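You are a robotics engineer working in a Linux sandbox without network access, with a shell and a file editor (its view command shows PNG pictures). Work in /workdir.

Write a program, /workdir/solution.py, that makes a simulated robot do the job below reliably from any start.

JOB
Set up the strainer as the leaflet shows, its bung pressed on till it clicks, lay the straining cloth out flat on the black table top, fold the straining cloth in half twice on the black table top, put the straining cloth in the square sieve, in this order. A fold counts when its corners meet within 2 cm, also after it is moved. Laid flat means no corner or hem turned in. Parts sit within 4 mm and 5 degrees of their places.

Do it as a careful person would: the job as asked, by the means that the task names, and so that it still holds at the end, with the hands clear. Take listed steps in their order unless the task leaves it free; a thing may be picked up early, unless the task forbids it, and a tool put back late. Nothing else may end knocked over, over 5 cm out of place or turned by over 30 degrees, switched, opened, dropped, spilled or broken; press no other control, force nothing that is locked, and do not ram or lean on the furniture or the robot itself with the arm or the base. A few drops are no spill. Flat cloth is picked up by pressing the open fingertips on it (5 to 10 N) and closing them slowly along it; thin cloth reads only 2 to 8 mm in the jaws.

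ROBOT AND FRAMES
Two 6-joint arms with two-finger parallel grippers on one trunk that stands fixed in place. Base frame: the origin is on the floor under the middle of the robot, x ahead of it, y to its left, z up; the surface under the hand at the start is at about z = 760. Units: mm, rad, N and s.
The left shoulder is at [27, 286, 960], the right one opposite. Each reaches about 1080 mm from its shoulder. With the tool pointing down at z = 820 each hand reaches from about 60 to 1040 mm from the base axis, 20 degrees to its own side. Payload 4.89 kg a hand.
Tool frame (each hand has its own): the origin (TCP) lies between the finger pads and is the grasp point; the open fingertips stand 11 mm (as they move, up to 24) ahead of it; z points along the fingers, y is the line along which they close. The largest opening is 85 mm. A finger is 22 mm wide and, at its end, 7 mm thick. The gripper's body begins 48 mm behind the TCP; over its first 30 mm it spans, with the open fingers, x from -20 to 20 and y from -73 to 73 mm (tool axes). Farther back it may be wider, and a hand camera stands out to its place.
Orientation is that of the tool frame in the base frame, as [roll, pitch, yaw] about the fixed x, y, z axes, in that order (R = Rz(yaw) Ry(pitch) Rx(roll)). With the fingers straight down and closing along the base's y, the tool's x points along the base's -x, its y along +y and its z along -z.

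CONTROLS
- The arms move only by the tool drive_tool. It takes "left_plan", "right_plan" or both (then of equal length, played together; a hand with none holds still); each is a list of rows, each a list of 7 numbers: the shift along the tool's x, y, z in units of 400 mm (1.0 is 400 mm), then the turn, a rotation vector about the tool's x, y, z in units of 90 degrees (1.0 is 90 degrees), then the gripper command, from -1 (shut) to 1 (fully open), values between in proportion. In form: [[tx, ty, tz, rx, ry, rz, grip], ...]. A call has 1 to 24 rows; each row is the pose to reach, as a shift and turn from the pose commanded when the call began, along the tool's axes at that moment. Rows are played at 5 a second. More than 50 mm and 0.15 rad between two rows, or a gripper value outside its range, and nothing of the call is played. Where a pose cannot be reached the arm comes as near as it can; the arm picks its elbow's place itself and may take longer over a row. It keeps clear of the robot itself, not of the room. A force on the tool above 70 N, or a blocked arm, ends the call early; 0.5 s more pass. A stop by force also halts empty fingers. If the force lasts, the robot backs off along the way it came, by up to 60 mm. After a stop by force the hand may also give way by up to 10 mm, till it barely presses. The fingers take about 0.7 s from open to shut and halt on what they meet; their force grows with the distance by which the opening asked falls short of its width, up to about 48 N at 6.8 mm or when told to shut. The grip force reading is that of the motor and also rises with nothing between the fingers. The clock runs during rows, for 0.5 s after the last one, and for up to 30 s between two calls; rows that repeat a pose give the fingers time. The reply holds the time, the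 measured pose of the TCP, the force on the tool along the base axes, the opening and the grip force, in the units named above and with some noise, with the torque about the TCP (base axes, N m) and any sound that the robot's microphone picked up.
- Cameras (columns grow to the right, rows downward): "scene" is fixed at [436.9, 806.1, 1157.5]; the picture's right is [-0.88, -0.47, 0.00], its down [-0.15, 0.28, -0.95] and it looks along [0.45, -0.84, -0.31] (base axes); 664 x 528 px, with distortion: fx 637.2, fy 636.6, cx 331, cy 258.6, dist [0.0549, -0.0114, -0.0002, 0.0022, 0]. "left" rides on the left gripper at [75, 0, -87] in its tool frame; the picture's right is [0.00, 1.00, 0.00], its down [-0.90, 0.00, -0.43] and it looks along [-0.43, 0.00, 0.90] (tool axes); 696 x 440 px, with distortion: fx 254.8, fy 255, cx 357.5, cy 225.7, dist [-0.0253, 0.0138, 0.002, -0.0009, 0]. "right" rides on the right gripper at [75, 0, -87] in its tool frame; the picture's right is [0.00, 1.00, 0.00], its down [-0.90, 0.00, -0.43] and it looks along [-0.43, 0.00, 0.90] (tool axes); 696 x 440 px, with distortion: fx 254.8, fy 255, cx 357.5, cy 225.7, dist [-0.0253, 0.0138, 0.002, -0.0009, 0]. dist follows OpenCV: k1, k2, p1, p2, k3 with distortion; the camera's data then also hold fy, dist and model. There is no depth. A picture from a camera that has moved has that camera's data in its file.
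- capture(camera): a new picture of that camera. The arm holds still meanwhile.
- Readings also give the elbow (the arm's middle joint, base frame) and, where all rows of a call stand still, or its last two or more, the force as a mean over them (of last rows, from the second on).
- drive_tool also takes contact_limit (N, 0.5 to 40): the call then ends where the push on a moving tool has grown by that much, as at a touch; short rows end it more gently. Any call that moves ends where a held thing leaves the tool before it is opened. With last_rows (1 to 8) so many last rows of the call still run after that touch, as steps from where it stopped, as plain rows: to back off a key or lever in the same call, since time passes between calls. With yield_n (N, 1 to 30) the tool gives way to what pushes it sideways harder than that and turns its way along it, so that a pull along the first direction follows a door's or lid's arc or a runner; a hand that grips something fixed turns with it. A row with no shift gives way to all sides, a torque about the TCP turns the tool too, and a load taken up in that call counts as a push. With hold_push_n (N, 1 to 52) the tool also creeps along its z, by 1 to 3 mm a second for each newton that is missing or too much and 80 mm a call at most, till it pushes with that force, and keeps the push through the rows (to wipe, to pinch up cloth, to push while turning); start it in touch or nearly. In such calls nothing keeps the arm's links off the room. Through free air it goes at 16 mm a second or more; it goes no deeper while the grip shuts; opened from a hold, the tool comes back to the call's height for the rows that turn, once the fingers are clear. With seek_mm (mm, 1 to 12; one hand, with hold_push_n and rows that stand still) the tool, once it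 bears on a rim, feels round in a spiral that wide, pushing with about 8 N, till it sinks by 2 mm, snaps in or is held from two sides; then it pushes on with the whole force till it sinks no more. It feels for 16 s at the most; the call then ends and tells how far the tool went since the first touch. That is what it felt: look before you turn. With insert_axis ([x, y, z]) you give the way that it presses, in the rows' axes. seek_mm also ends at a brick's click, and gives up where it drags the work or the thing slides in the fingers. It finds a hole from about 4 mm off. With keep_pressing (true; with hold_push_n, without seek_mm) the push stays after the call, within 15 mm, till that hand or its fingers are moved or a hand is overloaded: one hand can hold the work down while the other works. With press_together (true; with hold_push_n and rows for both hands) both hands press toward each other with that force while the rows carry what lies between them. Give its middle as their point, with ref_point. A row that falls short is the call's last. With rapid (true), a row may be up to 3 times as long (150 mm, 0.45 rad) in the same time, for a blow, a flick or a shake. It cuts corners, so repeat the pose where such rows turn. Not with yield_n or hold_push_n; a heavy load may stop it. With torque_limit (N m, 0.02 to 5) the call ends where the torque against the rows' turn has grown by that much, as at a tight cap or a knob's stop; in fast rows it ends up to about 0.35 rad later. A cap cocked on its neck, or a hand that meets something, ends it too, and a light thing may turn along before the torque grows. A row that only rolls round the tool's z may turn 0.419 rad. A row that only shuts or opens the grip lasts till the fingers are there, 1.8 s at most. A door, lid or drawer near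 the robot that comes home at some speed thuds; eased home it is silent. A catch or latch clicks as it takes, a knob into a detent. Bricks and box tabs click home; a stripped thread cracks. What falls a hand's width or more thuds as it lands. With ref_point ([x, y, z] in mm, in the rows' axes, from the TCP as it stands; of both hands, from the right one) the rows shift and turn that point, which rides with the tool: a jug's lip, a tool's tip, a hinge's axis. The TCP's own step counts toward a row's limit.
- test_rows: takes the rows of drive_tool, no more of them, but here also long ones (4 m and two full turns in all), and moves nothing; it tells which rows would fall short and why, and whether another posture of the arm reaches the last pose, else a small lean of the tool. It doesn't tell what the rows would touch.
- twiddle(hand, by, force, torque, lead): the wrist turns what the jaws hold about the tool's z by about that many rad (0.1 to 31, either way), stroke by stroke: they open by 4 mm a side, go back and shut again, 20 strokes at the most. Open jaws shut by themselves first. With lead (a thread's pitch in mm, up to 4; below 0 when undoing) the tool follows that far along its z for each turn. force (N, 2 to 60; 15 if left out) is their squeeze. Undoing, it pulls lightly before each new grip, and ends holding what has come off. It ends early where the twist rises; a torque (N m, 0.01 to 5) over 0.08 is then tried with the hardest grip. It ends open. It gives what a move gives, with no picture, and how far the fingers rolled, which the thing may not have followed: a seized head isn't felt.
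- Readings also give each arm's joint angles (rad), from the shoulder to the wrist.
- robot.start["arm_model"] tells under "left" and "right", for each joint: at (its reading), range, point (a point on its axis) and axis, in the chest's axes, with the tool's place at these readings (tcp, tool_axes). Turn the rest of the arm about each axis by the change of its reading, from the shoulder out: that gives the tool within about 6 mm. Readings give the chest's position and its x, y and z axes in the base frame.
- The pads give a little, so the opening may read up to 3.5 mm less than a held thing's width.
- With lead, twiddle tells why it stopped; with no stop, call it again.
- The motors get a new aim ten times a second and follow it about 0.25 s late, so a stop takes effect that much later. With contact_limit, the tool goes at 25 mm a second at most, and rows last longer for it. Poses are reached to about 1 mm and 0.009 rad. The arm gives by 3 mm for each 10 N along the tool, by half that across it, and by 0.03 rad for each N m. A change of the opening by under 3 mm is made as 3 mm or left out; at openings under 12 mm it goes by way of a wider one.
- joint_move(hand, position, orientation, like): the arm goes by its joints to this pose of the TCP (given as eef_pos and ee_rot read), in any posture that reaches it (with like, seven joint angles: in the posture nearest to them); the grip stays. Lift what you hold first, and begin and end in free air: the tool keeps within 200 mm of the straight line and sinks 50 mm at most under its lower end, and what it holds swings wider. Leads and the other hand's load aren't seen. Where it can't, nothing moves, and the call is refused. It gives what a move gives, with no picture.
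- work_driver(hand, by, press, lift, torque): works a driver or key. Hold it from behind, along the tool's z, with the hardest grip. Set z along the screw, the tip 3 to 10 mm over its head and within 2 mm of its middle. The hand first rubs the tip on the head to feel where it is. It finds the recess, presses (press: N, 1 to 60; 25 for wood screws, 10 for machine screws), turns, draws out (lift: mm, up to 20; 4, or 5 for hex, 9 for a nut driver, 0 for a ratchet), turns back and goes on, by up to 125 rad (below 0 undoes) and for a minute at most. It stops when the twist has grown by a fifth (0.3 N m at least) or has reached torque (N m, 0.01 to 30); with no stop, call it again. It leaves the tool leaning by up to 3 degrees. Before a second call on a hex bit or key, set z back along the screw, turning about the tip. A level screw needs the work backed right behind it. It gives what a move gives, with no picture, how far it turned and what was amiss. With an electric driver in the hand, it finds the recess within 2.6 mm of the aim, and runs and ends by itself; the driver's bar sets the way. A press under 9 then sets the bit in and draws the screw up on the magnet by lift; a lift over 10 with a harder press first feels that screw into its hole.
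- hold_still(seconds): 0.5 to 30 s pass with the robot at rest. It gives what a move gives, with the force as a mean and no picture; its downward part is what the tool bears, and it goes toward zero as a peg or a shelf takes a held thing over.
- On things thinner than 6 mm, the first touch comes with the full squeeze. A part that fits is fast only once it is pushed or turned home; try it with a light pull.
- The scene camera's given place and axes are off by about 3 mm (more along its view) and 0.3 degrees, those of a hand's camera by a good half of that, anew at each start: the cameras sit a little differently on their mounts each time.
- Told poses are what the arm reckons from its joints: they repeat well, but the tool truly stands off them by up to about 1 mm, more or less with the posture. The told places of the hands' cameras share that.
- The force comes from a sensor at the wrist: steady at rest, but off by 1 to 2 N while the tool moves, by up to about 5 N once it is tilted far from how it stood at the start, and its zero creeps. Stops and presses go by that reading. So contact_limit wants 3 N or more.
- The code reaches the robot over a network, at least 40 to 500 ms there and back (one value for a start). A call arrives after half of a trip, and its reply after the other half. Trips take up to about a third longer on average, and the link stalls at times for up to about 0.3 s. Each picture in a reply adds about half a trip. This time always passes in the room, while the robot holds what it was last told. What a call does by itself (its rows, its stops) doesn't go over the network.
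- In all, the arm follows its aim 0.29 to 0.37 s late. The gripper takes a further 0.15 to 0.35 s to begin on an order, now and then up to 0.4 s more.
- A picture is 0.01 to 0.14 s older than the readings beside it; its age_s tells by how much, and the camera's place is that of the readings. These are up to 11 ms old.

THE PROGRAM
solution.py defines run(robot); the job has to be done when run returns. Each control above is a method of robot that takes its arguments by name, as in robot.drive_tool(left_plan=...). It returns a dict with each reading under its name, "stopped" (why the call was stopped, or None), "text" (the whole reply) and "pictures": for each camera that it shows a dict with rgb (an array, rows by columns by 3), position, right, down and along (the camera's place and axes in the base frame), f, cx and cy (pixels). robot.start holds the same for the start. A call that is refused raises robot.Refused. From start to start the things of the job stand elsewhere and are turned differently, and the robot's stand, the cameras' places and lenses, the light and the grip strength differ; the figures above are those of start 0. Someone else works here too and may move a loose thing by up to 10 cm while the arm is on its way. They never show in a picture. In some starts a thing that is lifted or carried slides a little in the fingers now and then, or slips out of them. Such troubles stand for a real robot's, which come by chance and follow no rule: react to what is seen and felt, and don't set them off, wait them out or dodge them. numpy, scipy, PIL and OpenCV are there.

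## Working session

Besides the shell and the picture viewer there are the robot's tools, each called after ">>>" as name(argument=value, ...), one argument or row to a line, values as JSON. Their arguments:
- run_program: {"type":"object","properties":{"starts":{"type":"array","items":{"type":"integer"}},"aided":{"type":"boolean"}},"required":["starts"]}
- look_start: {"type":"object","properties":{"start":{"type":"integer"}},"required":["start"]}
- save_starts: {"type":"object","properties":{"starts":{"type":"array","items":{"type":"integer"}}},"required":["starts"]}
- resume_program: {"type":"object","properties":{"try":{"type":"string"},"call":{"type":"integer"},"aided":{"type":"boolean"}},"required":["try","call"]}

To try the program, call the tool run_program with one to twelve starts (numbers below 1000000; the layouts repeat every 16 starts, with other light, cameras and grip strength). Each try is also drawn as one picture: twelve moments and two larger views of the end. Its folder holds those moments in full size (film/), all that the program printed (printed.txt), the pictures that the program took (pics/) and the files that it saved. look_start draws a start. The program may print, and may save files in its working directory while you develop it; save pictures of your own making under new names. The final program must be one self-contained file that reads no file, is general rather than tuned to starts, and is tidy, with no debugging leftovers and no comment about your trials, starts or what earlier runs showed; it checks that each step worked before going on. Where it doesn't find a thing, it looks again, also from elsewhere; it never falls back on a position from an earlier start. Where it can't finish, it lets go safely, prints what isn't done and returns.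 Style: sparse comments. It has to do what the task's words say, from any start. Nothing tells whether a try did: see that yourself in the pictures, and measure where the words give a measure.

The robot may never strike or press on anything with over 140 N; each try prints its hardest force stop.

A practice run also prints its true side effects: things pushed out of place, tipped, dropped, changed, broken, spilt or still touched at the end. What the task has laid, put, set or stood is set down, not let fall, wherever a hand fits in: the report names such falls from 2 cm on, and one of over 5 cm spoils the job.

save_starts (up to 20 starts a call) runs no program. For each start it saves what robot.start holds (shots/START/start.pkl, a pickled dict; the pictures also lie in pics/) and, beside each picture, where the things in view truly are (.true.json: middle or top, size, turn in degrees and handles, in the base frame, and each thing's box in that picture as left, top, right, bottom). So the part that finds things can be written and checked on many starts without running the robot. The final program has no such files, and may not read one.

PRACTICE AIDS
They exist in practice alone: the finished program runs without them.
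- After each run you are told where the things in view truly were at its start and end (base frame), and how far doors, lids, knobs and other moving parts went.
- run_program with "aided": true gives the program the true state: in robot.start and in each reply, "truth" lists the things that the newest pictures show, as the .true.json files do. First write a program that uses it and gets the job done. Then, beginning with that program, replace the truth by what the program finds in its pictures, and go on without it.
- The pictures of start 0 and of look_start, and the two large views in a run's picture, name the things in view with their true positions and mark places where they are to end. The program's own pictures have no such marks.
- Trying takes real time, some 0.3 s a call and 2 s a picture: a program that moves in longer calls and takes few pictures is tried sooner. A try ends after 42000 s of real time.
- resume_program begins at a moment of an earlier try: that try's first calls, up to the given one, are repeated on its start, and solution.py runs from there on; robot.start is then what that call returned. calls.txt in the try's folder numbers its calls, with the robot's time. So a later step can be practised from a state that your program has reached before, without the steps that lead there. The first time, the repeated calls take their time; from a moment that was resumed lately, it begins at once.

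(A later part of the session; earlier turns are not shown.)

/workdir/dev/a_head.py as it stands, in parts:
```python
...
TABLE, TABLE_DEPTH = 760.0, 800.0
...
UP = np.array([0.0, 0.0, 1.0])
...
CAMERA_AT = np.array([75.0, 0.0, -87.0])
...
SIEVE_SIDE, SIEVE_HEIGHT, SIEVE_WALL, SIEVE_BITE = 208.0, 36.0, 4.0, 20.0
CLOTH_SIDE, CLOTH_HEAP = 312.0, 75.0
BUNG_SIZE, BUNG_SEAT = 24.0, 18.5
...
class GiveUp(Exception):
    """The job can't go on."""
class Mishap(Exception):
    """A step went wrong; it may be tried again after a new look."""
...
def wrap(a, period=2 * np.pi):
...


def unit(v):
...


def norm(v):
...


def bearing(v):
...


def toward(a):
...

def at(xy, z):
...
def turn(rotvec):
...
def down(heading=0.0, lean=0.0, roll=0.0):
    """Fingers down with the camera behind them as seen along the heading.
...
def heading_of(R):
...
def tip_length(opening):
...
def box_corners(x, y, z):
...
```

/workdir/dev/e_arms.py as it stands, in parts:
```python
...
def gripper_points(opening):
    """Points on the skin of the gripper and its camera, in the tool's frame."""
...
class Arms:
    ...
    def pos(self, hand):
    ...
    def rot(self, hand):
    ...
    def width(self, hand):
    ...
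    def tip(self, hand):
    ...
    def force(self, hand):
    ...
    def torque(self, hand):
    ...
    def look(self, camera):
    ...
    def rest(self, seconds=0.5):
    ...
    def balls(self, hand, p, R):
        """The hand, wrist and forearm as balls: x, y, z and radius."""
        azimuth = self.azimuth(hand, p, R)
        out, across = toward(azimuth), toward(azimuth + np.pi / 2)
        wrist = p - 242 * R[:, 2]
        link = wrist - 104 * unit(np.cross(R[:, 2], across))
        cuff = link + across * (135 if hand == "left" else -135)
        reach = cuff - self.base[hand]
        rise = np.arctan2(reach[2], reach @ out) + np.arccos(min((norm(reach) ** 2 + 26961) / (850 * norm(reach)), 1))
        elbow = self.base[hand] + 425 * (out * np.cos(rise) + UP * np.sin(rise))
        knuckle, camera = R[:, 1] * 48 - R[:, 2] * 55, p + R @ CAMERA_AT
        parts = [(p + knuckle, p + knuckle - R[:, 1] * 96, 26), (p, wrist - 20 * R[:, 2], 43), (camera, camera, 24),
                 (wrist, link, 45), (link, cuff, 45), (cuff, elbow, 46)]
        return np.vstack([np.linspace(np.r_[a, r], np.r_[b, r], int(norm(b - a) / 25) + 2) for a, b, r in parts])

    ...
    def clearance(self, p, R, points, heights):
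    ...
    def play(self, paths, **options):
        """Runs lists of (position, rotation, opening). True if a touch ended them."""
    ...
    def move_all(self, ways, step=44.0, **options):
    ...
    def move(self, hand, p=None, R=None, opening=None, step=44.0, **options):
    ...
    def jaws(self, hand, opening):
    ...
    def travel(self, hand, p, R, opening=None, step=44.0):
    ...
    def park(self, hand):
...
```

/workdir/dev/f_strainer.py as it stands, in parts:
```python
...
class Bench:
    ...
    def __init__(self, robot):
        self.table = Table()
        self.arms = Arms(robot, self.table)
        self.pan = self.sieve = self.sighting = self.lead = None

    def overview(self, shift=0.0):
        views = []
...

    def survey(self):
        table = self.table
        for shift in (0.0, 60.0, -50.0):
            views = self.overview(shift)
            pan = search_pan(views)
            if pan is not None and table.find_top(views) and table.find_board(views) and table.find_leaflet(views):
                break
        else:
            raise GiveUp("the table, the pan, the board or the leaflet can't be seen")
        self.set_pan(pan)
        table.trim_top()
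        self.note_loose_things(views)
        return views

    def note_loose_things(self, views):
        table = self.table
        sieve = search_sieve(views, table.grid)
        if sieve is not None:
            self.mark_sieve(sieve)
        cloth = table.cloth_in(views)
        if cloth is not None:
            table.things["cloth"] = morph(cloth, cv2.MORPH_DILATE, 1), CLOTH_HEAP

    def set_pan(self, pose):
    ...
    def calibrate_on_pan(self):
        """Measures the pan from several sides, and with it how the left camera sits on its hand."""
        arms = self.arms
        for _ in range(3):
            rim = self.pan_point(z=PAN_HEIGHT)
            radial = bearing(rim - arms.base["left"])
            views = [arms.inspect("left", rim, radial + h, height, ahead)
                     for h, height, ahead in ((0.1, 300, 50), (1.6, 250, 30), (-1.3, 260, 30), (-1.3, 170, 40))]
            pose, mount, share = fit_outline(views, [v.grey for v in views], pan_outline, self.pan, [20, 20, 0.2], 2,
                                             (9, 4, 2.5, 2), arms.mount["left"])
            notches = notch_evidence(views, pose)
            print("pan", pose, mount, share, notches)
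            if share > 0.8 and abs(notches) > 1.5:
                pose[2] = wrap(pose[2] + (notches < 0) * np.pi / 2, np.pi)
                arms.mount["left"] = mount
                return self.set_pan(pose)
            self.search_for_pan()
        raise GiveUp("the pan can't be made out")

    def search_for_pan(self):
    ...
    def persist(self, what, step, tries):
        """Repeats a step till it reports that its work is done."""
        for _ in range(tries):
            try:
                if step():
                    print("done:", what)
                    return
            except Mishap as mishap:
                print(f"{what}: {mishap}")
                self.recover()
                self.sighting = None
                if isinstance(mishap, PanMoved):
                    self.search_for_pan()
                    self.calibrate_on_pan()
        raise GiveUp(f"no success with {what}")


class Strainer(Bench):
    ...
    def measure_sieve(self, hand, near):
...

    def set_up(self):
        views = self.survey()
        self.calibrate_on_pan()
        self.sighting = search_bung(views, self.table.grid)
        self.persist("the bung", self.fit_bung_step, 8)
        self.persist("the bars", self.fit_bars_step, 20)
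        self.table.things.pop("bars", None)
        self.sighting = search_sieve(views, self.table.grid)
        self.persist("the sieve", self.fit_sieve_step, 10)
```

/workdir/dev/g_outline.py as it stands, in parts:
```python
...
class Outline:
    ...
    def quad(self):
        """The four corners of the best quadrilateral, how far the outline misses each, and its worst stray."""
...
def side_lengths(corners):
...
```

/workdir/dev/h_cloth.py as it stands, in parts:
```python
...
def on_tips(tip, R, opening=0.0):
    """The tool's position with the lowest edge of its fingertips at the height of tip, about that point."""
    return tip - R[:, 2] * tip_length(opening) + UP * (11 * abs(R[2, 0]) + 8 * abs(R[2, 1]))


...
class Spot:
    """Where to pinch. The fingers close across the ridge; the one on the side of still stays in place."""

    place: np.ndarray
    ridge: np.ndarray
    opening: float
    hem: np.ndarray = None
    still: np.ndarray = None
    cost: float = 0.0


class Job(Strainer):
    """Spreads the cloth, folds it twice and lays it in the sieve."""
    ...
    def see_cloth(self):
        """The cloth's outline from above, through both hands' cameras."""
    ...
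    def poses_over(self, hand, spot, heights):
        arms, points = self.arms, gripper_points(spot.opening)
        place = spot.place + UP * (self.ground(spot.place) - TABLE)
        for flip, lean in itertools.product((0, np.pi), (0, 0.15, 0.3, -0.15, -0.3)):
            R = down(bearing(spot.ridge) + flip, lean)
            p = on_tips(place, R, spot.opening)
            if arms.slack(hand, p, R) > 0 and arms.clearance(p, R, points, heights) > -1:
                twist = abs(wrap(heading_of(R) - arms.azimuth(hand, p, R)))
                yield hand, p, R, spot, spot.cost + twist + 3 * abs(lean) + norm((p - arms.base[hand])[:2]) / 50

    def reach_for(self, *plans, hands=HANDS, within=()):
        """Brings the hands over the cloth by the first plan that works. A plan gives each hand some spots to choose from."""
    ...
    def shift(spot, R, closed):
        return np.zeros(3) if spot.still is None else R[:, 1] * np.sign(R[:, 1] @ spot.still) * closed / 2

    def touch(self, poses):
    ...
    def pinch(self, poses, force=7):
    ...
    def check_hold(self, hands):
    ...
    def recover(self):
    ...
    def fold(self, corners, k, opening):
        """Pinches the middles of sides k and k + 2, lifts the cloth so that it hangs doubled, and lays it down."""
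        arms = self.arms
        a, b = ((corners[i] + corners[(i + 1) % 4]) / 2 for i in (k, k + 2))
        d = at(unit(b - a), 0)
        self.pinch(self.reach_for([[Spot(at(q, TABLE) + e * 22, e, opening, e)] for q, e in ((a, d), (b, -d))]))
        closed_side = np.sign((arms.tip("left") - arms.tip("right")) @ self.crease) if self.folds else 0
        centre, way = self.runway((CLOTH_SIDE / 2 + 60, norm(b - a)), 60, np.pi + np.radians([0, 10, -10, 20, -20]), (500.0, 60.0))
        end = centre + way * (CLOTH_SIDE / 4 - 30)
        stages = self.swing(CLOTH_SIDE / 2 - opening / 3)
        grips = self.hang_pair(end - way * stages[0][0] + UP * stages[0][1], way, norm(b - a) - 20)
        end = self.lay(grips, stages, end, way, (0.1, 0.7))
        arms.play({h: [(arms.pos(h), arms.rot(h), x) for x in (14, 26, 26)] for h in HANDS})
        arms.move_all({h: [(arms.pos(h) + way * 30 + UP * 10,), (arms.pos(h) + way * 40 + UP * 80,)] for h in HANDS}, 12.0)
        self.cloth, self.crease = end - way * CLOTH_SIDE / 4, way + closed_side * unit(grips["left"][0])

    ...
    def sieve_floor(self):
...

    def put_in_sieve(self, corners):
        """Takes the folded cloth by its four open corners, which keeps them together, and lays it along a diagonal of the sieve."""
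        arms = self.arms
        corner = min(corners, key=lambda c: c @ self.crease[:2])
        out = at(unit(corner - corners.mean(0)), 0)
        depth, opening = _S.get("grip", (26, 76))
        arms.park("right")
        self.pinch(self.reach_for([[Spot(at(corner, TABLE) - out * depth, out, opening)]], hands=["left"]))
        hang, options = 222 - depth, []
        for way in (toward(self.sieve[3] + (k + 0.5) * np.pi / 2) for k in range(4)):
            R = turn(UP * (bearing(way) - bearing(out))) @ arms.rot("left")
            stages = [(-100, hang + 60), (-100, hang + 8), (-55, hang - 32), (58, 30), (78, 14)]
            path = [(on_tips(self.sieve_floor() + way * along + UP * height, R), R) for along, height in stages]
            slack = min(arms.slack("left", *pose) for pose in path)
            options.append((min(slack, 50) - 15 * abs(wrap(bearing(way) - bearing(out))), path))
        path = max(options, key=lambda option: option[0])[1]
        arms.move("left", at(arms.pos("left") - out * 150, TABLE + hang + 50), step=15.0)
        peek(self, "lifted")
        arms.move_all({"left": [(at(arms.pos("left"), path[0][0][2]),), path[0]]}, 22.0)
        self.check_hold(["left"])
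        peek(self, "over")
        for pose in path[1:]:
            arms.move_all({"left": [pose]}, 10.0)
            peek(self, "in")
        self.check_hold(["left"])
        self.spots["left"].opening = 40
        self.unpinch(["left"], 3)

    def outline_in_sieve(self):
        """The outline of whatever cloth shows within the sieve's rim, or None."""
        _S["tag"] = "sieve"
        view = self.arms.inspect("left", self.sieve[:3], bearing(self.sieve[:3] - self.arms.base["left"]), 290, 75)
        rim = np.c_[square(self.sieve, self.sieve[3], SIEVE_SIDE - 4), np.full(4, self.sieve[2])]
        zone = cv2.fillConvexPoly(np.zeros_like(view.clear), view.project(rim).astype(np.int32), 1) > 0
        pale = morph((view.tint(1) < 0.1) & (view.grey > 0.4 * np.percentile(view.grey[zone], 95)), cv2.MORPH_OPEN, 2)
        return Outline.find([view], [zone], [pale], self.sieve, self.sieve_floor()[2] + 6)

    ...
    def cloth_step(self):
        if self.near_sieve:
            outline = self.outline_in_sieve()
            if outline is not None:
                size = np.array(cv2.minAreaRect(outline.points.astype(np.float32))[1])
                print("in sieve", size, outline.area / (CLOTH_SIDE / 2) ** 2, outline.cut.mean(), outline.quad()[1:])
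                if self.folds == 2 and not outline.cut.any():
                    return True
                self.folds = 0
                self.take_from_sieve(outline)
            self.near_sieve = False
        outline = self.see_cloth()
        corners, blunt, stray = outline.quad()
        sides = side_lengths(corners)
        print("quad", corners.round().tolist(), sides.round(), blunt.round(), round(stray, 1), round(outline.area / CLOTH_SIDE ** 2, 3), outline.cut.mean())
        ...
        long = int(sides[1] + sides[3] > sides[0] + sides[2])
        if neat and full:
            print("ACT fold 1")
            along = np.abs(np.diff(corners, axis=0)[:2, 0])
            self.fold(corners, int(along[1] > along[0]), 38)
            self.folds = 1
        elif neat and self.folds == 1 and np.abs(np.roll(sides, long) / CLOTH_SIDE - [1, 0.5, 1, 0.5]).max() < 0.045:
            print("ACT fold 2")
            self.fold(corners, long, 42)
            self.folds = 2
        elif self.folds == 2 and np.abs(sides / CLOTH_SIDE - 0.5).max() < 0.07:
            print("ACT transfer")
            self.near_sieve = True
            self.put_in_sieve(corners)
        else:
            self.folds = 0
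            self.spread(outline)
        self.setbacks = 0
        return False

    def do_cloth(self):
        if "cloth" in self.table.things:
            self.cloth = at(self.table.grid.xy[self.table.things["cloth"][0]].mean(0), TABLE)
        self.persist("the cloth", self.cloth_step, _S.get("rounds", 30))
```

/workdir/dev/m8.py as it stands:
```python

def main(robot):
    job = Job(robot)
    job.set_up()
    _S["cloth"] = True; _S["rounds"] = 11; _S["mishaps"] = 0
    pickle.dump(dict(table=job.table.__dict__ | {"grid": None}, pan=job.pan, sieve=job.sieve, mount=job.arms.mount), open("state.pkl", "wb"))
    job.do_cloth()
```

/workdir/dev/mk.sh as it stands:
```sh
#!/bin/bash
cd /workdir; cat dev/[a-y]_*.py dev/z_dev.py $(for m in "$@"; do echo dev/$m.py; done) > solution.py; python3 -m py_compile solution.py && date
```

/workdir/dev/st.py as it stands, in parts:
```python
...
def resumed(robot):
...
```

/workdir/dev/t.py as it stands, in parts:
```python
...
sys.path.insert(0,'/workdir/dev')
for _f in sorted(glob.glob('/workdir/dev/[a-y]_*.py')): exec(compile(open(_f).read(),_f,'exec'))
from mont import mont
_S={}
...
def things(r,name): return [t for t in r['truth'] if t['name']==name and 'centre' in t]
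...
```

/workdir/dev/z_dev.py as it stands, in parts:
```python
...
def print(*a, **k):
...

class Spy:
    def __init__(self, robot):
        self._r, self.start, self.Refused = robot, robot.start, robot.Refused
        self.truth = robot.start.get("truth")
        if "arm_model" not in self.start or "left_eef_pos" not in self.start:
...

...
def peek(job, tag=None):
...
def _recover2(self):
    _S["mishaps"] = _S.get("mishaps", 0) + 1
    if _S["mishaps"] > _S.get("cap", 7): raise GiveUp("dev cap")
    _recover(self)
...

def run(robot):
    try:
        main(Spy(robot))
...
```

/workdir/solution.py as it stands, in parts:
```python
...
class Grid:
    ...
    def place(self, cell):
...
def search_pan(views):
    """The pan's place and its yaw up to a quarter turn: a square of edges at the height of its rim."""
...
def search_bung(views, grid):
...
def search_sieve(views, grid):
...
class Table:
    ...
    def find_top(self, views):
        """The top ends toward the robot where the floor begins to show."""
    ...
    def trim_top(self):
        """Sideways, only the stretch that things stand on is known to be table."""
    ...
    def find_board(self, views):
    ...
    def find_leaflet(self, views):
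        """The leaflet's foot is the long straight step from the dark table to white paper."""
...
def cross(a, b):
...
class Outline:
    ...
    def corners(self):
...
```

```bash
cd /workdir; cat dev/g_outline.py dev/d_table.py; grep -n "def " dev/c_parts.py dev/b_view.py
```

```text
# ---------------------------------------------------------------- the cloth in pictures

def fit_line(points):
    """A point on the line through points, and its direction from the first to the last."""
    middle = points.mean(0)
    d = np.linalg.svd(points - middle, full_matrices=False)[2][0]
    return middle, d * np.sign(d @ (points[-1] - points[0]))


def cross(a, b):
    return a[..., 0] * b[..., 1] - a[..., 1] * b[..., 0]


def crossing(a, b):
    return a[0] + a[1] * cross(b[0] - a[0], b[1]) / (cross(a[1], b[1]) or 1e-9)


class Corner:
    """A point of the outline where it turns sharply, and how much it looks like one of the cloth's own corners."""

    def __init__(self, outline, index):
        self.index = index
        runs = [outline.stretch(index, index + s * 160) for s in (1, -1)]
        lines = [fit_line(run[3:20]) for run in runs]
        self.tip, self.blunt = outline.points[index], norm(crossing(*lines) - outline.points[index])
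        if self.blunt < 12:
            self.tip = (self.tip + crossing(*lines)) / 2
        self.angle = np.degrees(np.arccos(np.clip(lines[0][1] @ lines[1][1], -1, 1)))
        self.hems = [at(d, 0) for _, d in lines]
        self.inward = unit(sum(self.hems))
        self.straight = []
        for run, (middle, d) in zip(runs, lines):
            off = np.abs(cross(run - middle, d)) - 0.08 * np.linalg.norm(run - self.tip, axis=1)
            self.straight.append(outline.SPACING * (3 + np.argmax(np.r_[off[3:] > 1.5, True])))
        inside = self.tip + np.array([a * lines[0][1] + b * lines[1][1]
                                      for a in range(6, 50, 3) for b in range(6, 56 - a, 3)])
        inside = np.c_[inside, np.full(len(inside), TABLE + 2)]
        levels = [np.log(v.sample(v.grey, inside) + 10) for v in outline.views if v.sees(inside).all()]
        self.rough = np.mean([level.std() for level in levels]) if levels else 0.1
        self.quality = np.exp(-0.5 * ((self.angle - 90) / 16) ** 2 - max(self.blunt - 3, 0) / 8 - self.rough / 0.15)
        self.quality *= np.clip(min(self.straight) / 70, 0.4, 1)


class Outline:
    """The cloth's outline on a level, as evenly spaced points, anticlockwise."""

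    SPACING = 2.0

    def __init__(self, views, grid, blob, unknown):
        self.views = views
        contour = max(cv2.findContours(blob.astype(np.uint8), cv2.RETR_EXTERNAL, cv2.CHAIN_APPROX_NONE)[0], key=len)
        points = ndimage.gaussian_filter1d(grid.place(contour[:, 0, ::-1]), 1.0, axis=0, mode="wrap")
        self.area = cross(points, np.roll(points, -1, 0)).sum() / 2
        points, self.area = points[::int(np.sign(self.area))], abs(self.area)
        way = np.r_[0, np.cumsum(np.linalg.norm(np.diff(points, axis=0), axis=1))]
        self.points = np.stack([np.interp(np.arange(0, way[-1], self.SPACING), way, c) for c in points.T], 1)
        self.cut = grid.value(morph(unknown, cv2.MORPH_DILATE, 3), self.points, True)
        self.middle = (self.points.min(0) + self.points.max(0)) / 2

    @classmethod
    def find(cls, views, zones, masks, near, z=TABLE + 2):
        grid = Grid(near[:2] - 450, near[:2] + 450, 1.25)
        plane = grid.plane(z)
        seen = np.array([v.sample((zone & (v.clear > 0)).astype(np.uint8) * 255, plane) > 250 for v, zone in zip(views, zones)])
        hit = np.array([v.sample(mask.astype(np.uint8) * 255, plane) > 127 for v, mask in zip(views, masks)])
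        found = blobs(morph((hit | ~seen).all(0) & seen.any(0), cv2.MORPH_OPEN, 1), 4000 / grid.step ** 2)
        return cls(views, grid, found[0], ~seen.any(0)) if found else None

    def stretch(self, first, last):
        return self.points[np.arange(first, last, 1 if last > first else -1) % len(self.points)]

    def corners(self):
        ahead, behind = (np.roll(self.points, s * 12, 0) - self.points for s in (-1, 1))
        inner = np.arctan2(cross(ahead, behind), (ahead * behind).sum(1)) % (2 * np.pi)
        sharpest = (inner == ndimage.minimum_filter1d(inner, 21, mode="wrap")) & (inner < np.radians(145))
        return [Corner(self, i) for i in np.flatnonzero(sharpest & ~ndimage.maximum_filter1d(self.cut, 15, mode="wrap"))]

    def hem(self, corner, sense):
        """The outline from a corner on, for as long as it runs without a kink."""
        run = self.stretch(corner.index, corner.index + sense * 165)
        heading = np.unwrap(np.arctan2(*(run[8:] - run[:-8]).T[::-1]))
        kink = np.abs(heading[8:] - heading[:-8]) > 0.5
        kink |= np.abs(heading[8:] - heading[4]) > 0.8
        kink[:6] = False
        return run[:10 + np.argmax(np.r_[kink, True])]

    def to_bulge(self, corner, rng):
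        """The outline from a corner to a place that stands well out to one side of it."""
        offsets = self.points - corner.tip
        score = np.abs(cross(offsets, unit(offsets.mean(0)))) + 25 * np.sign(cross(offsets, offsets.mean(0))) * rng.normal()
        score -= np.maximum(np.abs(np.linalg.norm(offsets, axis=1) - rng.uniform(170, 250)) - 30, 0)
        count = int(wrap(np.argmax(score) - corner.index, len(self.points)))
        return self.stretch(corner.index, corner.index + np.sign(count) * max(abs(count) + 13, 40))

    def steps(self, a, b):
        return int(wrap(b.index - a.index, len(self.points)))

    def between(self, a, b):
        """The outline's length between two corners, the shorter way round, and how far it strays from straight."""
        run = self.stretch(a.index, a.index + self.steps(a, b))
        return len(run) * self.SPACING, np.abs(cross(run - a.tip, unit(b.tip - a.tip))).max()

    def quad(self):
        """The four corners of the best quadrilateral, how far the outline misses each, and its worst stray."""
        box = cv2.boxPoints(cv2.minAreaRect(self.points.astype(np.float32)))
        box = box[np.argsort([bearing(c - box.mean(0)) for c in box])]
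        ends = [int(np.argmax(self.points @ (unit(c - box[k - 1]) + unit(c - box[(k + 1) % 4])))) for k, c in enumerate(box)]
        sides = [self.stretch(a, a + max((b - a) % len(self.points), 12)) for a, b in zip(ends, np.roll(ends, -1))]
        lines = [[fit_line(part) for part in (side[4:][:len(side) // 3 + 2], side[:-4][-len(side) // 3 - 2:])] for side in sides]
        corners = np.array([crossing(lines[k - 1][1], lines[k][0]) for k in range(4)])
        blunt = np.array([np.linalg.norm(self.points - c, axis=1).min() for c in corners])
        stray = max(np.abs(cross(side - corners[k], unit(corners[(k + 1) % 4] - corners[k]))).max() for k, side in enumerate(sides))
        return corners, blunt, stray


def side_lengths(corners):
    return np.linalg.norm(np.roll(corners, -1, 0) - corners, axis=1)

# ---------------------------------------------------------------- the table

class Table:
    """What stands where on the table, as a map of heights."""

    def __init__(self):
        self.grid = Grid((150, -800), (1250, 850), 3.0)
        self.top = np.zeros(self.grid.shape, bool)
        self.edge, self.things = 0.0, {}
        self.leaflet = np.zeros(self.grid.shape)

    def mark(self, name, corners, height):
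        self.things[name] = self.grid.polygon(corners), height

    def heights(self, without=(), margin=0.0):
        out = self.leaflet.copy()
        for name, (mask, height) in self.things.items():
            if name not in without:
                out = np.maximum(out, mask * height)
        if margin:
            out = cv2.dilate(out, disc(np.ceil(margin / self.grid.step)))
        return TABLE + out

    def bare(self, without=()):
        return self.top & (self.heights(without) <= TABLE)

    def room(self, without=()):
        """The distance from each cell to the nearest thing or edge."""
        return ndimage.distance_transform_edt(np.pad(self.bare(without), 1))[1:-1, 1:-1] * self.grid.step

    def zone(self, view, without=()):
        """The pixels in which only the table top, the cloth or the things named can show."""
        rows, cols = np.indices(view.grey.shape)
        px = np.dstack([cols, rows])[::2, ::2].astype(float)
        heights = self.heights(("cloth", *without), 6.0)
        ok = self.grid.value(morph(self.top, cv2.MORPH_ERODE, 1), view.on_plane(px, TABLE))
        for z in TABLE + np.array([0.5, 20, 40, 60, 84]):
            ok &= self.grid.value(heights, view.on_plane(px, z), 0) < z
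        return cv2.resize(ok.astype(np.uint8), view.grey.shape[::-1], interpolation=cv2.INTER_NEAREST) > 0

    def find_top(self, views):
        """The top ends toward the robot where the floor begins to show."""
        grid = self.grid
        floor = []
        for v in views:
            c = cv2.GaussianBlur(v.colour, (0, 0), 1.0)
            floor.append(((c[..., 0] - c[..., 2]) / (c.mean(2) + 10) > 0.17) & (v.tint(0) < 0.25))
        shows = np.zeros(grid.shape, bool)
        for v, mask in zip(views, floor):
            shows |= common_mask([v], [mask], grid, TABLE)
        shows = morph(shows, cv2.MORPH_OPEN, 2)
        x, y = grid.xy[:, 0, 0], grid.xy[0, :, 1]
        middle = np.abs(y - 50) < 400
        rows = np.flatnonzero((shows[:, middle].mean(1) > 0.3) & (x < 560))
        if not len(rows):
            return False
        band = np.abs(x - x[rows[-1]]) < 40
        ends = [(y[j], x[np.flatnonzero(shows[:, j] & band)[-1]]) for j in np.flatnonzero(middle)
                if (shows[:, j] & band).any()]
        ends = np.array(ends)
        line = least_squares(lambda k: k[0] + k[1] * ends[:, 0] - ends[:, 1], [x[rows[-1]], 0], loss="cauchy", f_scale=3).x
        self.top = grid.xy[..., 0] > line[0] + line[1] * grid.xy[..., 1] + 4
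        self.top &= grid.xy[..., 0] < line[0] + TABLE_DEPTH
        self.edge = line[0]
        return True

    def trim_top(self):
        """Sideways, only the stretch that things stand on is known to be table."""
        y = self.grid.xy[..., 1]
        taken = y[self.things["board"][0] | self.things["pan"][0]]
        self.top &= (y > taken.min()) & (y < taken.max() + 15)

    def find_board(self, views):
        grid = self.grid
        masks = [np.maximum(v.tint(2), v.tint(1)) > 0.1 for v in views]
        plane = grid.plane(TABLE + BOARD_HEIGHT)
        votes = sum((v.sample(v.tint(2), plane) > 0.12) * v.sees(plane) * 1.0 for v in views)
        blue = (votes > 0) & common_mask(views, [morph(m, cv2.MORPH_CLOSE, 8) for m in masks], grid, plane[0, 0, 2], 1)
        blue = morph(morph(blue & (grid.xy[..., 0] > grid.xy[self.top][:, 0].min()), cv2.MORPH_OPEN, 2), cv2.MORPH_CLOSE, 6)
        found = blobs(blue, 25000 / grid.step ** 2)
        if not found:
            return False
        self.mark("board", cv2.boxPoints(cv2.minAreaRect(grid.xy[found[0]].astype(np.float32))), RAIL_HEIGHT)
        return True

    def find_leaflet(self, views):
        """The leaflet's foot is the long straight step from the dark table to white paper."""
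        grid = self.grid
        plane = grid.plane(TABLE + 2)
        total, count = np.zeros(grid.shape, np.float32), np.zeros(grid.shape, np.float32)
        for v in views:
            level = np.log(v.sample(whiteness(v), plane) + 20)
            seen = morph(v.sees(plane), cv2.MORPH_ERODE, 3)
            total += np.clip(np.roll(level, -2, 0) - np.roll(level, 2, 0), 0, 0.7) * seen
            count += seen
        step = total / np.maximum(count, 1) * (grid.xy[..., 0] < grid.xy[self.top][:, 0].max() - 60)
        step *= grid.xy[..., 0] > 560
        best = (0.3, None, 0.0)
        for yaw in np.radians(np.arange(-20, 21, 1.0)):
            kernel = np.zeros((151, 151), np.float32)
            ends = 75 + np.outer([-1, 1], toward(yaw + np.pi / 2)[:2]) * 210 / grid.step
            cv2.line(kernel, *(tuple(int(round(16 * c)) for c in e[::-1]) for e in ends), 1.0, 1, shift=4)
            score = cv2.filter2D(step.astype(np.float32), -1, kernel / kernel.sum()) * (np.abs(grid.xy[..., 1] - 70) < 280)
            cell = np.unravel_index(np.argmax(score), grid.shape)
            if score[cell] > best[0]:
                best = score[cell], grid.place(cell), yaw
        if best[1] is None:
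            return False
        behind, aside = np.moveaxis((grid.xy - best[1]) @ turn(UP * best[2])[:2, :2], -1, 0)
        self.leaflet = np.clip(behind * 2.0 + 12, 0, 270) * ((behind > -4) & (np.abs(aside) < 222))
        return True

    def cloth_in(self, views):
        """The cloth's footprint on the map, or None."""
        masks = [cloth_mask(v, self.zone(v)) for v in views]
        found = blobs(morph(common_mask(views, masks, self.grid, TABLE + 4, 1), cv2.MORPH_OPEN, 1), 8000 / self.grid.step ** 2)
        return found[0] if found else None

dev/c_parts.py:4:def square_outline(side, along):
dev/c_parts.py:11:def pan_outline(pose, view=None):
dev/c_parts.py:19:def sieve_frame(pose):
dev/c_parts.py:23:def sieve_outline(pose, view=None):
dev/c_parts.py:33:def search_pan(views):
dev/c_parts.py:64:def notch_evidence(views, pose):
dev/c_parts.py:81:def bar_frame(pose):
dev/c_parts.py:85:def bar_outline(pose, view):
dev/c_parts.py:101:def whiteness(view):
dev/c_parts.py:105:def greenness(view):
dev/c_parts.py:109:def bar_clarity(view, pose):
dev/c_parts.py:113:    def lightest(xs, ys):
dev/c_parts.py:126:def search_bars(view, z, low=(200, -750), high=(1150, 750)):
dev/c_parts.py:133:    def shifted(image, d):
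dev/c_parts.py:158:def streak_ends(view, pose):
dev/c_parts.py:168:def bar_from_ends(views, poses):
dev/c_parts.py:179:def common_mask(views, masks, grid, z, least=2):
dev/c_parts.py:187:def search_bung(views, grid):
dev/c_parts.py:198:def red_blob(view, near):
dev/c_parts.py:210:def fit_bung(views, near):
dev/c_parts.py:218:    def misses(centre, axis, grow):
dev/c_parts.py:235:def shows_hole(view, centre, axis):
dev/c_parts.py:245:def search_sieve(views, grid):
dev/c_parts.py:255:def cloth_mask(view, zone):
dev/b_view.py:7:    def __init__(self, pic, opening=None, mount=None):
dev/b_view.py:23:    def remount(self, mount):
dev/b_view.py:28:    def hide(self, points, margin=9):
dev/b_view.py:33:    def hide_gripper(self, opening):
dev/b_view.py:46:    def balanced(self):
dev/b_view.py:56:    def project(self, points):
dev/b_view.py:67:    def rays(self, px):
dev/b_view.py:73:    def on_plane(self, px, z):
dev/b_view.py:77:    def pick(self, image, px):
dev/b_view.py:83:    def sample(self, image, points):
dev/b_view.py:86:    def sees(self, points):
dev/b_view.py:89:    def tint(self, channel):
dev/b_view.py:98:    def __init__(self, low, high, step):
dev/b_view.py:103:    def plane(self, z):
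dev/b_view.py:106:    def cell(self, xy):
dev/b_view.py:109:    def place(self, cell):
dev/b_view.py:112:    def value(self, image, xy, outside=0):
dev/b_view.py:116:    def polygon(self, corners):
dev/b_view.py:122:def blobs(mask, least):
dev/b_view.py:129:def disc(radius):
dev/b_view.py:133:def morph(mask, how, radius):
dev/b_view.py:137:def find_edges(view, image, points, outward, reach):
dev/b_view.py:159:def fit_outline(views, images, outline, start, spread, least, reaches, mount=None):
dev/b_view.py:169:    def misses(x):
dev/b_view.py:177:    def cost(x):
```

```bash
cd /workdir; python3 - <<'E'
import re
p='/workdir/dev/h_cloth.py'; s=open(p).read()
def rep(a,b,n=1):
    global s
    assert s.count(a)>=1,a
    s=s.replace(a,b) if n==0 else s.replace(a,b,n)
rep('''    """Where to pinch. The fingers close across the ridge; the one on the side of still stays in place."""
''','''    """Where to pinch. The fingers close across the ridge; the one on the side of still stays in place, and they slant toward it."""
''')
rep('''    cost: float = 0.0
''','''    cost: float = 0.0
    slant: float = 0.0
''')
rep('''            R = down(bearing(spot.ridge) + flip, lean)
''','''            R = down(bearing(spot.ridge) + flip, lean)
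            if spot.slant:
                R = turn(np.cross(spot.still, UP) * spot.slant) @ R
''')
rep('''        return np.zeros(3) if spot.still is None else R[:, 1] * np.sign(R[:, 1] @ spot.still) * closed / 2
''','''        """How the hand moves while the fingers close by so much."""
        if spot.still is None:
            return np.zeros(3)
        return (R[:, 1] * np.sign(R[:, 1] @ spot.still) / 2 - UP * abs(R[2, 1])) * closed
''')
rep('''        closed_side = np.sign((arms.tip("left") - arms.tip("right")) @ self.crease) if self.folds else 0
''','')
rep('''way + closed_side * unit(grips["left"][0])''','way')
a=s.index("    def put_in_sieve"); b=s.index("    def outline_in_sieve")
s=s[:a]+'''    def check_sieve(self):
        """Follows a shift of the whole strainer, and seats the sieve anew if it has been unseated."""
        before, pose = self.sieve, self.measure_sieve("left", self.sieve)
        if abs(pose[2] - before[2]) < 4 and norm(pose[4:6]) < 0.03:
            self.sieve = pose
            self.set_pan(self.pan + np.r_[pose[:2] - before[:2], wrap(pose[3] - before[3], np.pi / 2)])
        else:
            self.sieve, self.sighting = None, pose
            self.persist("the sieve", self.fit_sieve_step, 8)

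    def way_into_sieve(self, heading):
        """Poses that draw a hanging cloth in over the rim, so that it trails out flat; its upper face now looks against the heading."""
        arms, options = self.arms, []
        heights = self.table.heights(("cloth", "sieve", "pan", "walls"), 25)
        points = np.vstack([gripper_points(30), box_corners((-80, 0, 80), (-20, 20), (160,))])
        stages = [(-135, 190), (-135, 135), (-60, 125), (20, 70), (52, 25), (60, 8)]
        for way in (toward(self.sieve[3] + k * np.pi / 2) for k in range(4)):
            swing = wrap(bearing(way) - heading)
            R = down(heading_of(arms.rot("left")) + swing)
            path = [(on_tips(self.sieve_floor() + way * along + UP * height, R), R) for along, height in stages]
            slack = min(arms.slack("left", *pose) for pose in path)
            clear = min(arms.clearance(*pose, points, heights) for pose in path[:2])
            options.append((min(slack, 50) + min(clear, 0) - 10 * abs(swing), path))
        return max(options, key=lambda option: option[0])[1]

    def put_in_sieve(self, corners):
        """Scoops up the last fold, so that the fingers hold all layers by their faces, and lays the cloth in the sieve."""
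        arms = self.arms
        k = max(range(4), key=lambda k: (corners[k - 1] + corners[k]) @ self.crease[:2])
        ridge = at(unit(corners[k] - corners[k - 1]), 0)
        inward = np.cross(UP, ridge)
        spot = Spot(at((corners[k - 1] + corners[k]) / 2, TABLE) + inward * 14, ridge, 40, still=inward, slant=0.2)
        arms.park("right")
        self.pinch(self.reach_for([[spot]], hands=["left"]), 5)
        peek(self, "scooped")
        self.near_sieve = True
        path = self.way_into_sieve(bearing(-inward))
        arms.move("left", arms.pos("left") + inward * 100 + UP * 165, down(heading_of(arms.rot("left"))), step=12.0)
        peek(self, "lifted")
        level = max(path[0][0][2], self.sieve[2] + 190)
        arms.move_all({"left": [(at(arms.pos("left"), level),), (at(path[0][0], level), path[0][1])]}, 22.0)
        arms.rest(1.0)
        self.check_hold(["left"])
        arms.move_all({"left": path[1:]}, 10.0)
        self.check_hold(["left"])
        arms.jaws("left", 30)
        arms.move("left", arms.pos("left") + UP * 80, step=12.0)

'''+s[b:]
rep('''            self.fold(corners, long, 42)
            self.folds = 2
''','''            self.fold(corners, long, 42)
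            self.folds = 2
            self.check_sieve()
''')
rep('''            self.near_sieve = True
            self.put_in_sieve(corners)''','''            self.put_in_sieve(corners)''')
rep('''if self.folds == 2 and not outline.cut.any():''','''if self.folds == 2 and not outline.cut.any() and np.abs(size / CLOTH_SIDE - 0.5).max() < 0.06:''')
rep('''_S.get("rounds", 30))''','''CLOTH_ROUNDS)''')
s=re.sub(r'(?m)^(\s*)print\("(plan|pinched|span|lay|ACT|corners|in sieve|quad)',r'\1log("\2',s)
open(p,'w').write(s)

p='/workdir/dev/f_strainer.py'; s=open(p).read()
s=re.sub(r'(?m)^(\s*)print\("(pan"|recheck|bung"|touch|pushed|pressed|bar"|calibrated|in hand|insert|  down|seated|sieve"|still|sieve off)',r'\1log("\2',s)
rep('''                if step():
                    print("done:", what)
                    return
            except Mishap as mishap:
                print(f"{what}: {mishap}")
                self.recover()
                self.sighting = None
                if isinstance(mishap, PanMoved):
                    self.search_for_pan()
                    self.calibrate_on_pan()
        raise GiveUp(f"no success with {what}")
''','''                if self.pan_lost:
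                    self.search_for_pan()
                    self.calibrate_on_pan()
                    self.pan_lost = False
                if step():
                    return
            except Mishap as mishap:
                print(f"{what}: {mishap}")
                self.pan_lost |= isinstance(mishap, PanMoved)
                self.recover()
                self.sighting = None
        raise GiveUp(f"no success with {what}")
''')
rep('''        self.pan = self.sieve = self.sighting = self.lead = None
''','''        self.pan = self.sieve = self.sighting = self.lead = None
        self.pan_lost, self.first_views = False, []
''')
a=s.index("    def survey"); b=s.index("    def note_loose_things")
s=s[:a]+'''    def survey(self):
        table = self.table
        for shift in (0.0, 60.0, -50.0):
            views = self.overview(shift)
            pan = search_pan(views)
            if pan is not None and table.find_top(views) and table.find_board(views) and table.find_leaflet(views):
                break
        else:
            raise Mishap("the table, the pan, the board or the leaflet can't be seen")
        self.set_pan(pan)
        table.trim_top()
        self.note_loose_things(views)
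        self.first_views = views
        self.calibrate_on_pan()
        return True

'''+s[b:]
a=s.index("    def set_up")
s=s[:a]+'''    def do_bung(self):
        self.persist("the survey", self.survey, 3)
        self.sighting = search_bung(self.first_views, self.table.grid)
        self.persist("the bung", self.fit_bung_step, 12)

    def do_bars(self):
        self.persist("the bars", self.fit_bars_step, 26)
        self.table.things.pop("bars", None)

    def do_sieve(self):
        self.sighting = search_sieve(self.first_views, self.table.grid)
        self.persist("the sieve", self.fit_sieve_step, 14)
'''
rep('''        raise GiveUp("the pan can't be made out")''','''        raise Mishap("the pan can't be made out")''')
open(p,'w').write(s)

p='/workdir/dev/e_arms.py'; s=open(p).read()
rep('''        knuckle, camera = R[:, 1] * 48 - R[:, 2] * 55, p + R @ CAMERA_AT
        parts = [(p + knuckle, p + knuckle - R[:, 1] * 96, 26), (p, wrist - 20 * R[:, 2], 43), (camera, camera, 24),
                 (wrist, link, 45), (link, cuff, 45), (cuff, elbow, 46)]
''','''        camera = p + R @ CAMERA_AT
        parts = [(p + R @ [0, 22, 0], p + R @ [0, -22, 0], 14), (p + R @ [0, 48, -55], p + R @ [0, -48, -55], 26),
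                 (camera, camera, 24), (p - 95 * R[:, 2], wrist - 20 * R[:, 2], 43),
                 (wrist, link, 45), (link, cuff, 45), (cuff, elbow, 46)]
''')
open(p,'w').write(s)
p='/workdir/dev/a_head.py'; s=open(p).read()
rep("CLOTH_SIDE, CLOTH_HEAP = 312.0, 75.0","CLOTH_SIDE, CLOTH_HEAP, CLOTH_ROUNDS = 312.0, 75.0, 45")
open(p,'w').write(s)
E
cat > dev/y_run.py <<'E'


def run(robot):
    job = Job(robot)
    steps = [("press the bung on", job.do_bung), ("seat the bars", job.do_bars), ("seat the sieve", job.do_sieve),
             ("spread the cloth, fold it twice and put it in the sieve", job.do_cloth)]
    try:
        while steps:
            steps[0][1]()
            del steps[0]
    except GiveUp as trouble:
        print(f"Stopped: {trouble}. Not done: {'; '.join(name for name, _ in steps)}.")
        job.recover()
    else:
        print("The job is done.")
E
python3 - <<'E'
p='/workdir/dev/z_dev.py'; s=open(p).read()
s=s.replace("class Spy:","log = print\n\nclass Spy:")
s=s.replace("def run(robot):\n",'''_do_cloth = Job.do_cloth
def _do_cloth2(job):
    _S["cloth"] = True; _S["mishaps"] = 0; print("ASSEMBLED")
    pickle.dump(dict(table=job.table.__dict__ | {"grid": None}, pan=job.pan, sieve=job.sieve, mount=job.arms.mount), open("state.pkl", "wb"))
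    _do_cloth(job)
Job.do_cloth = _do_cloth2
main = run

def run(robot):
''')
s=s.replace('if _S["mishaps"] > _S.get("cap", 7): raise GiveUp("dev cap")','if _S["mishaps"] > _S.get("cap", 8): raise RuntimeError("dev cap")')
open(p,'w').write(s)
E
echo '
CLOTH_ROUNDS = 16' > dev/m8.py
cat > dev/final.py <<'E'
import glob,re
s="".join(open(f).read() for f in sorted(glob.glob('/workdir/dev/[a-y]_*.py')))
s="\n".join(l for l in s.split("\n") if not re.match(r'\s*(log\(|peek\(|_S\[)',l))
assert "_S" not in re.sub(r"[A-Z]_S","",s), [l for l in s.split("\n") if re.search(r"\b_S\b",l)]
open('/workdir/solution.py','w').write(s); compile(s,'s','exec'); print(len(s.split("\n")),"lines; longest",max(map(len,s.split("\n"))))
E
grep -n "_S\b" dev/[a-y]_*.py; grep -n "print(" dev/[a-y]_*.py; python3 dev/final.py; echo "log=print" >> dev/t.py
```

```text
dev/b_view.py:192:    _S["grow"] = x[-1]
dev/h_cloth.py:53:            _S["tag"] = "see"
dev/h_cloth.py:473:        _S["tag"] = "sieve"
dev/f_strainer.py:173:                print("while setting down:", mishap)
dev/f_strainer.py:180:                print("while lifting clear:", mishap)
dev/f_strainer.py:193:                print(f"{what}: {mishap}")
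dev/h_cloth.py:305:                print("while setting the cloth down:", mishap)
dev/y_run.py:12:        print(f"Stopped: {trouble}. Not done: {'; '.join(name for name, _ in steps)}.")
dev/y_run.py:15:        print("The job is done.")
2285 lines; longest 140
```

```bash
cd /workdir; sed -i 's/    """Poses that draw a hanging cloth in over the rim, so that it trails out flat; its upper face now looks against the heading."""/    """Poses that draw the hanging cloth in over the rim, about along the heading, so that it trails out flat."""/' dev/h_cloth.py
cat > dev/m14.py <<'E'

CLOTH_ROUNDS = 2
def main(robot):
    job = resumed(robot)
    job.folds, job.crease = 2, np.array([-1.0, 0, 0])
    job.table.things.pop("cloth", None); job.cloth = np.array([520.0, 60.0, TABLE])
    job.check_sieve()
    job.do_cloth()
E
dev/mk.sh stdata m14
```

```text
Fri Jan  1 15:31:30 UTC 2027
```

>>> resume_program(
  try="043_start9",
  call=303,
  aided=true,
)

```text
start 9: the program ran to its end; ended at 603 s after 21 calls; force stops 0; side effects: none; picture: runs/053_start9/film.png
truly, at the start (base frame, mm): straining pan middle [709.0, 381.0, 790.0], turned 85.0 degrees; support bar middle [436.0, -344.0, 781.0], turned -92.0 degrees; support bar middle [481.0, -345.0, 781.0], turned -92.0 degrees; support bar middle [527.0, -347.0, 781.0], turned -92.0 degrees; square sieve middle [721.0, -437.0, 786.0], turned -57.0 degrees; drain bung middle [530.0, 333.0, 772.0], turned -34.0 degrees; straining cloth middle [670.0, -17.0, 781.0], its own corners [[660.0, -47.0, 767.0], [764.0, -8.0, 774.0], [735.0, 29.0, 761.0], [525.0, -21.0, 761.0]], 28% lying open; black table top top [625.0, 50.0, 760.0], turned 0.0 degrees; square sieve top [721.0, -437.0, 772.0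], turned -57.0 degrees; sieve board middle [603.0, -349.0, 768.0], turned -92.0 degrees; aluminium guide bar middle [650.0, 580.0, 769.0], turned -2.0 degrees; strainer leaflet middle [916.0, -45.0, 893.0], turned -89.0 degrees
truly, at the end (base frame, mm): straining pan middle [709.0, 381.0, 790.0], turned 85.0 degrees; support bar middle [780.0, 375.0, 803.0], turned -95.0 degrees; support bar middle [710.0, 381.0, 803.0], turned -95.0 degrees; support bar middle [640.0, 386.0, 803.0], turned -95.0 degrees; square sieve middle [709.0, 380.0, 827.0], turned -95.0 degrees; straining cloth middle [523.0, 58.0, 763.0], its own corners [[601.0, -14.0, 761.0], [591.0, -18.0, 761.0], [599.0, -18.0, 770.0], [601.0, -10.0, 763.0]], 27% lying open; black table top top [625.0, 50.0, 760.0], turned 0.0 degrees; square sieve top [709.0, 380.0, 813.0], turned 85.0 degrees; sieve board middle [603.0, -349.0, 768.0], turned -92.0 degrees
<run_path>.GiveUp: no success with the cloth
```

```bash
cd /workdir; d=$(ls runs | tail -1); cut -c1-200 runs/$d/log.txt
```

```text
[3 577s p1]    truth [[601, -14, 761], [591, -18, 761], [599, -18, 770], [601, -10, 763]] 779.0 0.27 [10 12 10  4]
[5 580s p2]    truth [[601, -14, 761], [591, -18, 761], [599, -18, 770], [601, -10, 763]] 779.0 0.27 [10 12 10  4]
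[5 580s p2] sieve [707.33 380.58 844.28   1.48  -0.    -0.  ] 1.0
[5 580s p2] ASSEMBLED
[7 583s p3]    truth [[601, -14, 761], [591, -18, 761], [599, -18, 770], [601, -10, 763]] 779.0 0.27 [10 12 10  4]
[8 583s p4]    truth [[601, -14, 761], [591, -18, 761], [599, -18, 770], [601, -10, 763]] 779.0 0.27 [10 12 10  4]
[8 583s p4] quad [[442.0, -21.0], [601.0, -21.0], [599.0, 141.0], [439.0, 139.0]] [159. 161. 160. 160.] [2. 3. 3. 3.] 4.4 0.268 0.0
[8 583s p4] ACT transfer
[9 587s p4] the cloth: no way to reach the cloth
[15 595s p5]    truth [[601, -14, 761], [591, -18, 761], [599, -18, 770], [601, -10, 763]] 779.0 0.27 [10 12 10  4]
[16 595s p6]    truth [[601, -14, 761], [591, -18, 761], [599, -18, 770], [601, -10, 763]] 779.0 0.27 [10 12 10  4]
[16 595s p6] quad [[440.0, -21.0], [601.0, -20.0], [598.0, 142.0], [440.0, 139.0]] [162. 162. 158. 159.] [3. 3. 4. 1.] 6.8 0.268 0.0
[16 595s p6] ACT transfer
[17 599s p6] the cloth: no way to reach the cloth
[21 603s p6] Traceback (most recent call last):
  File "solution.py", line 2392, in run
    main(Spy(robot))
    ~~~~^^^^^^^^^^^^
  File "solution.py", line 2416, in main
    job.do_cloth()
    ~~~~~~~~~~~~^^
  File "solution.py", line 2386, in _do_cloth2
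    _do_cloth(job)
    ~~~~~~~~~^^^^^
  File "solution.py", line 2303, in do_cloth
    self.persist("the cloth", self.cloth_step, CLOTH_ROUNDS)
    ~~~~~~~~~~~~^^^^^^^^^^^^^^^^^^^^^^^^^^^^^^^^^^^^^^^^^^^^
  File "solution.py", line 1128, in persist
    raise GiveUp(f"no success with {what}")
<run_path>.GiveUp: no success with the cloth
```

```bash
cd /workdir; python3 - <<'E'
p='/workdir/dev/h_cloth.py'; s=open(p).read()
a="UP * (11 * abs(R[2, 0]) + 8 * abs(R[2, 1]))"
assert a in s
s=s.replace(a,"UP * (11 * abs(R[2, 0]) + (8 + opening / 2) * abs(R[2, 1]))")
open(p,'w').write(s)
E
dev/mk.sh stdata m14
```

```text
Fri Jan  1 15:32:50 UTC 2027
```

>>> resume_program(
  try="043_start9",
  call=303,
  aided=true,
)

```text
start 9: the program ran to its end; ended at 627 s after 26 calls; force stops 0; side effects: none; picture: runs/054_start9/film.png
truly, at the start (base frame, mm): straining pan middle [709.0, 381.0, 790.0], turned 85.0 degrees; support bar middle [436.0, -344.0, 781.0], turned -92.0 degrees; support bar middle [481.0, -345.0, 781.0], turned -92.0 degrees; support bar middle [527.0, -347.0, 781.0], turned -92.0 degrees; square sieve middle [721.0, -437.0, 786.0], turned -57.0 degrees; drain bung middle [530.0, 333.0, 772.0], turned -34.0 degrees; straining cloth middle [670.0, -17.0, 781.0], its own corners [[660.0, -47.0, 767.0], [764.0, -8.0, 774.0], [735.0, 29.0, 761.0], [525.0, -21.0, 761.0]], 28% lying open; black table top top [625.0, 50.0, 760.0], turned 0.0 degrees; square sieve top [721.0, -437.0, 772.0], turned -57.0 degrees; sieve board middle [603.0, -349.0, 768.0], turned -92.0 degrees; aluminium guide bar middle [650.0, 580.0, 769.0], turned -2.0 degrees; strainer leaflet middle [916.0, -45.0, 893.0], turned -89.0 degrees
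truly, at the end (base frame, mm): straining pan middle [709.0, 381.0, 790.0], turned 85.0 degrees; support bar middle [780.0, 375.0, 803.0], turned -95.0 degrees; support bar middle [710.0, 381.0, 803.0], turned -95.0 degrees; support bar middle [640.0, 386.0, 803.0], turned -95.0 degrees; square sieve middle [709.0, 380.0, 827.0], turned -95.0 degrees; straining cloth middle [706.0, 383.0, 816.0], its own corners [[781.0, 305.0, 814.0], [779.0, 308.0, 814.0], [764.0, 295.0, 820.0], [782.0, 312.0, 817.0]], 27% lying open; black table top top [625.0, 50.0, 760.0], turned 0.0 degrees; square sieve top [709.0, 380.0, 813.0], turned 85.0 degrees; sieve board middle [603.0, -349.0, 768.0], turned -92.0 degrees; aluminium guide bar middle [650.0, 580.0, 769.0], turned -2.0 degrees
```

```bash
cd /workdir; d=$(ls runs | tail -1); tail -n +8 runs/$d/log.txt | cut -c1-200
```

```text
[8 583s p4] ACT transfer
[10 587s p4] plan [0] [('left', array([454.,  60.]), 0.0)]
[15 599s p4] pinched [('left', 2.8)]
[16 599s p5]    truth [[610, -13, 761], [599, -18, 761], [600, -18, 772], [609, -9, 763]] 796.0 0.25 [12 11 15  4]
[18 604s p6]    truth [[566, 1, 788], [554, 7, 787], [597, 0, 809], [585, 7, 791]] 957.0 0.08 [13 48 22 20]
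[26 627s p7]    truth [[781, 305, 814], [779, 308, 814], [764, 295, 820], [782, 312, 817]] 835.0 0.27 [ 3 20 24  7]
[26 627s p7] in sieve [169.11 163.  ] 1.0364701723910672 0.0 (array([2.91, 5.55, 6.73, 1.76]), 10.673664757058642)
```

```bash
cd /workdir
cat > dev/m17.py <<'E'


def main(robot):
    job = resumed(robot); a = job.arms
    job.cloth = np.array([520.0, 60.0, TABLE])
    def rep(tag, cam="scene"):
        _S["tag"] = tag; _S["cloth"] = False
        v = a.look(cam)
        K = np.array([t for t in v.truth if t["name"] == "straining cloth"][0]["own_corners"])
        print(tag, a.width("left"), (K - K[0]).round().astype(int).tolist()[1:], K[0], "gap", round(max(norm(p - q) for p in K for q in K)))
    for n, variant in enumerate(VARIANTS):
        corners = job.see_cloth().quad()[0]
        k = max(range(4), key=lambda k: (corners[k - 1] + corners[k]) @ [-1, 0])
        ridge = at(unit(corners[k] - corners[k - 1]), 0); inward = np.cross(UP, ridge)
        edge = at((corners[k - 1] + corners[k]) / 2, TABLE)
        print("VARIANT", variant, edge, side_lengths(corners))
        a.park("right")
        try:
            SCOOP(job, a, edge, ridge, inward, rep, n, **variant)
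            rep("shut")
            R = down(heading_of(a.rot("left")))
            a.move("left", on_tips(edge + inward * 45 + UP * 80, R), R, step=10.0); rep("up")
            a.move_all({"left": [(on_tips(edge + inward * 28 + UP * 25, R),), (on_tips(edge + inward * 20 + UP * 8, R),)]}, 10.0)
        except Mishap as m:
            print("MISHAP", m)
        a.jaws("left", 30); a.move("left", a.pos("left") + UP * 80, step=15.0); rep("released")

E
cat > dev/x.py <<'E'
VARIANTS = [dict(drop=3.5, w0=40), dict(drop=3.5, w0=30), dict(drop=2.5, w0=36), dict(drop=4.5, w0=36), dict(drop=3.5, w0=36)]
def SCOOP(job, a, edge, ridge, inward, rep, n, drop, w0):
    R0 = down(bearing(ridge))
    if n == 0:
        for q in (edge + inward * 30, edge - inward * 30):
            a.travel("left", on_tips(q + UP * 25, R0), R0, 0.0)
            a.move("left", on_tips(q - UP * 6, R0), step=3.0, contact_limit=4)
            a.play({"left": [(a.pos("left"), R0, 0.0)] * 5}, hold_push_n=6); print("level", a.tip("left"), a.force("left"))
    pin = edge + inward * (w0 - 7)
    def pose(w, h):
        R = turn(np.cross(inward, UP) * min(drop / (w + 7), 0.25)) @ R0
        y = R[:, 1] * np.sign(R[:, 1] @ inward)
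        return pin + UP * h - y * w / 2 - R[:, 2] * tip_length(w), R
    a.travel("left", *pose(w0, 45), w0); a.move("left", *pose(w0, 16), step=15.0)
    t0 = a.torque("left")
    a.move("left", *pose(w0, -6), step=3.0, contact_limit=4)
    a.play({"left": [(a.pos("left"), a.rot("left"), w0)] * 3}, hold_push_n=7)
    h = a.pos("left")[2] - pose(w0, 0)[0][2]; print("h", h, a.force("left"), (a.torque("left") - t0) @ ridge)
    ws = [w0] * 2 + list(range(w0 - 4, 12, -4)) + [0] * 5
    rows = [pose(ws[max(k - 1, 0)], h) for k in range(len(ws))]
    a.play({"left": [(p + R[:, 0] * 0.3 * (k % 2) * (k < len(ws) - 2), R, ws[k]) for k, (p, R) in enumerate(rows)]}, hold_push_n=7)
E
dev/mk.sh stdata m17 x
```

```text
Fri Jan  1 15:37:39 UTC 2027
```

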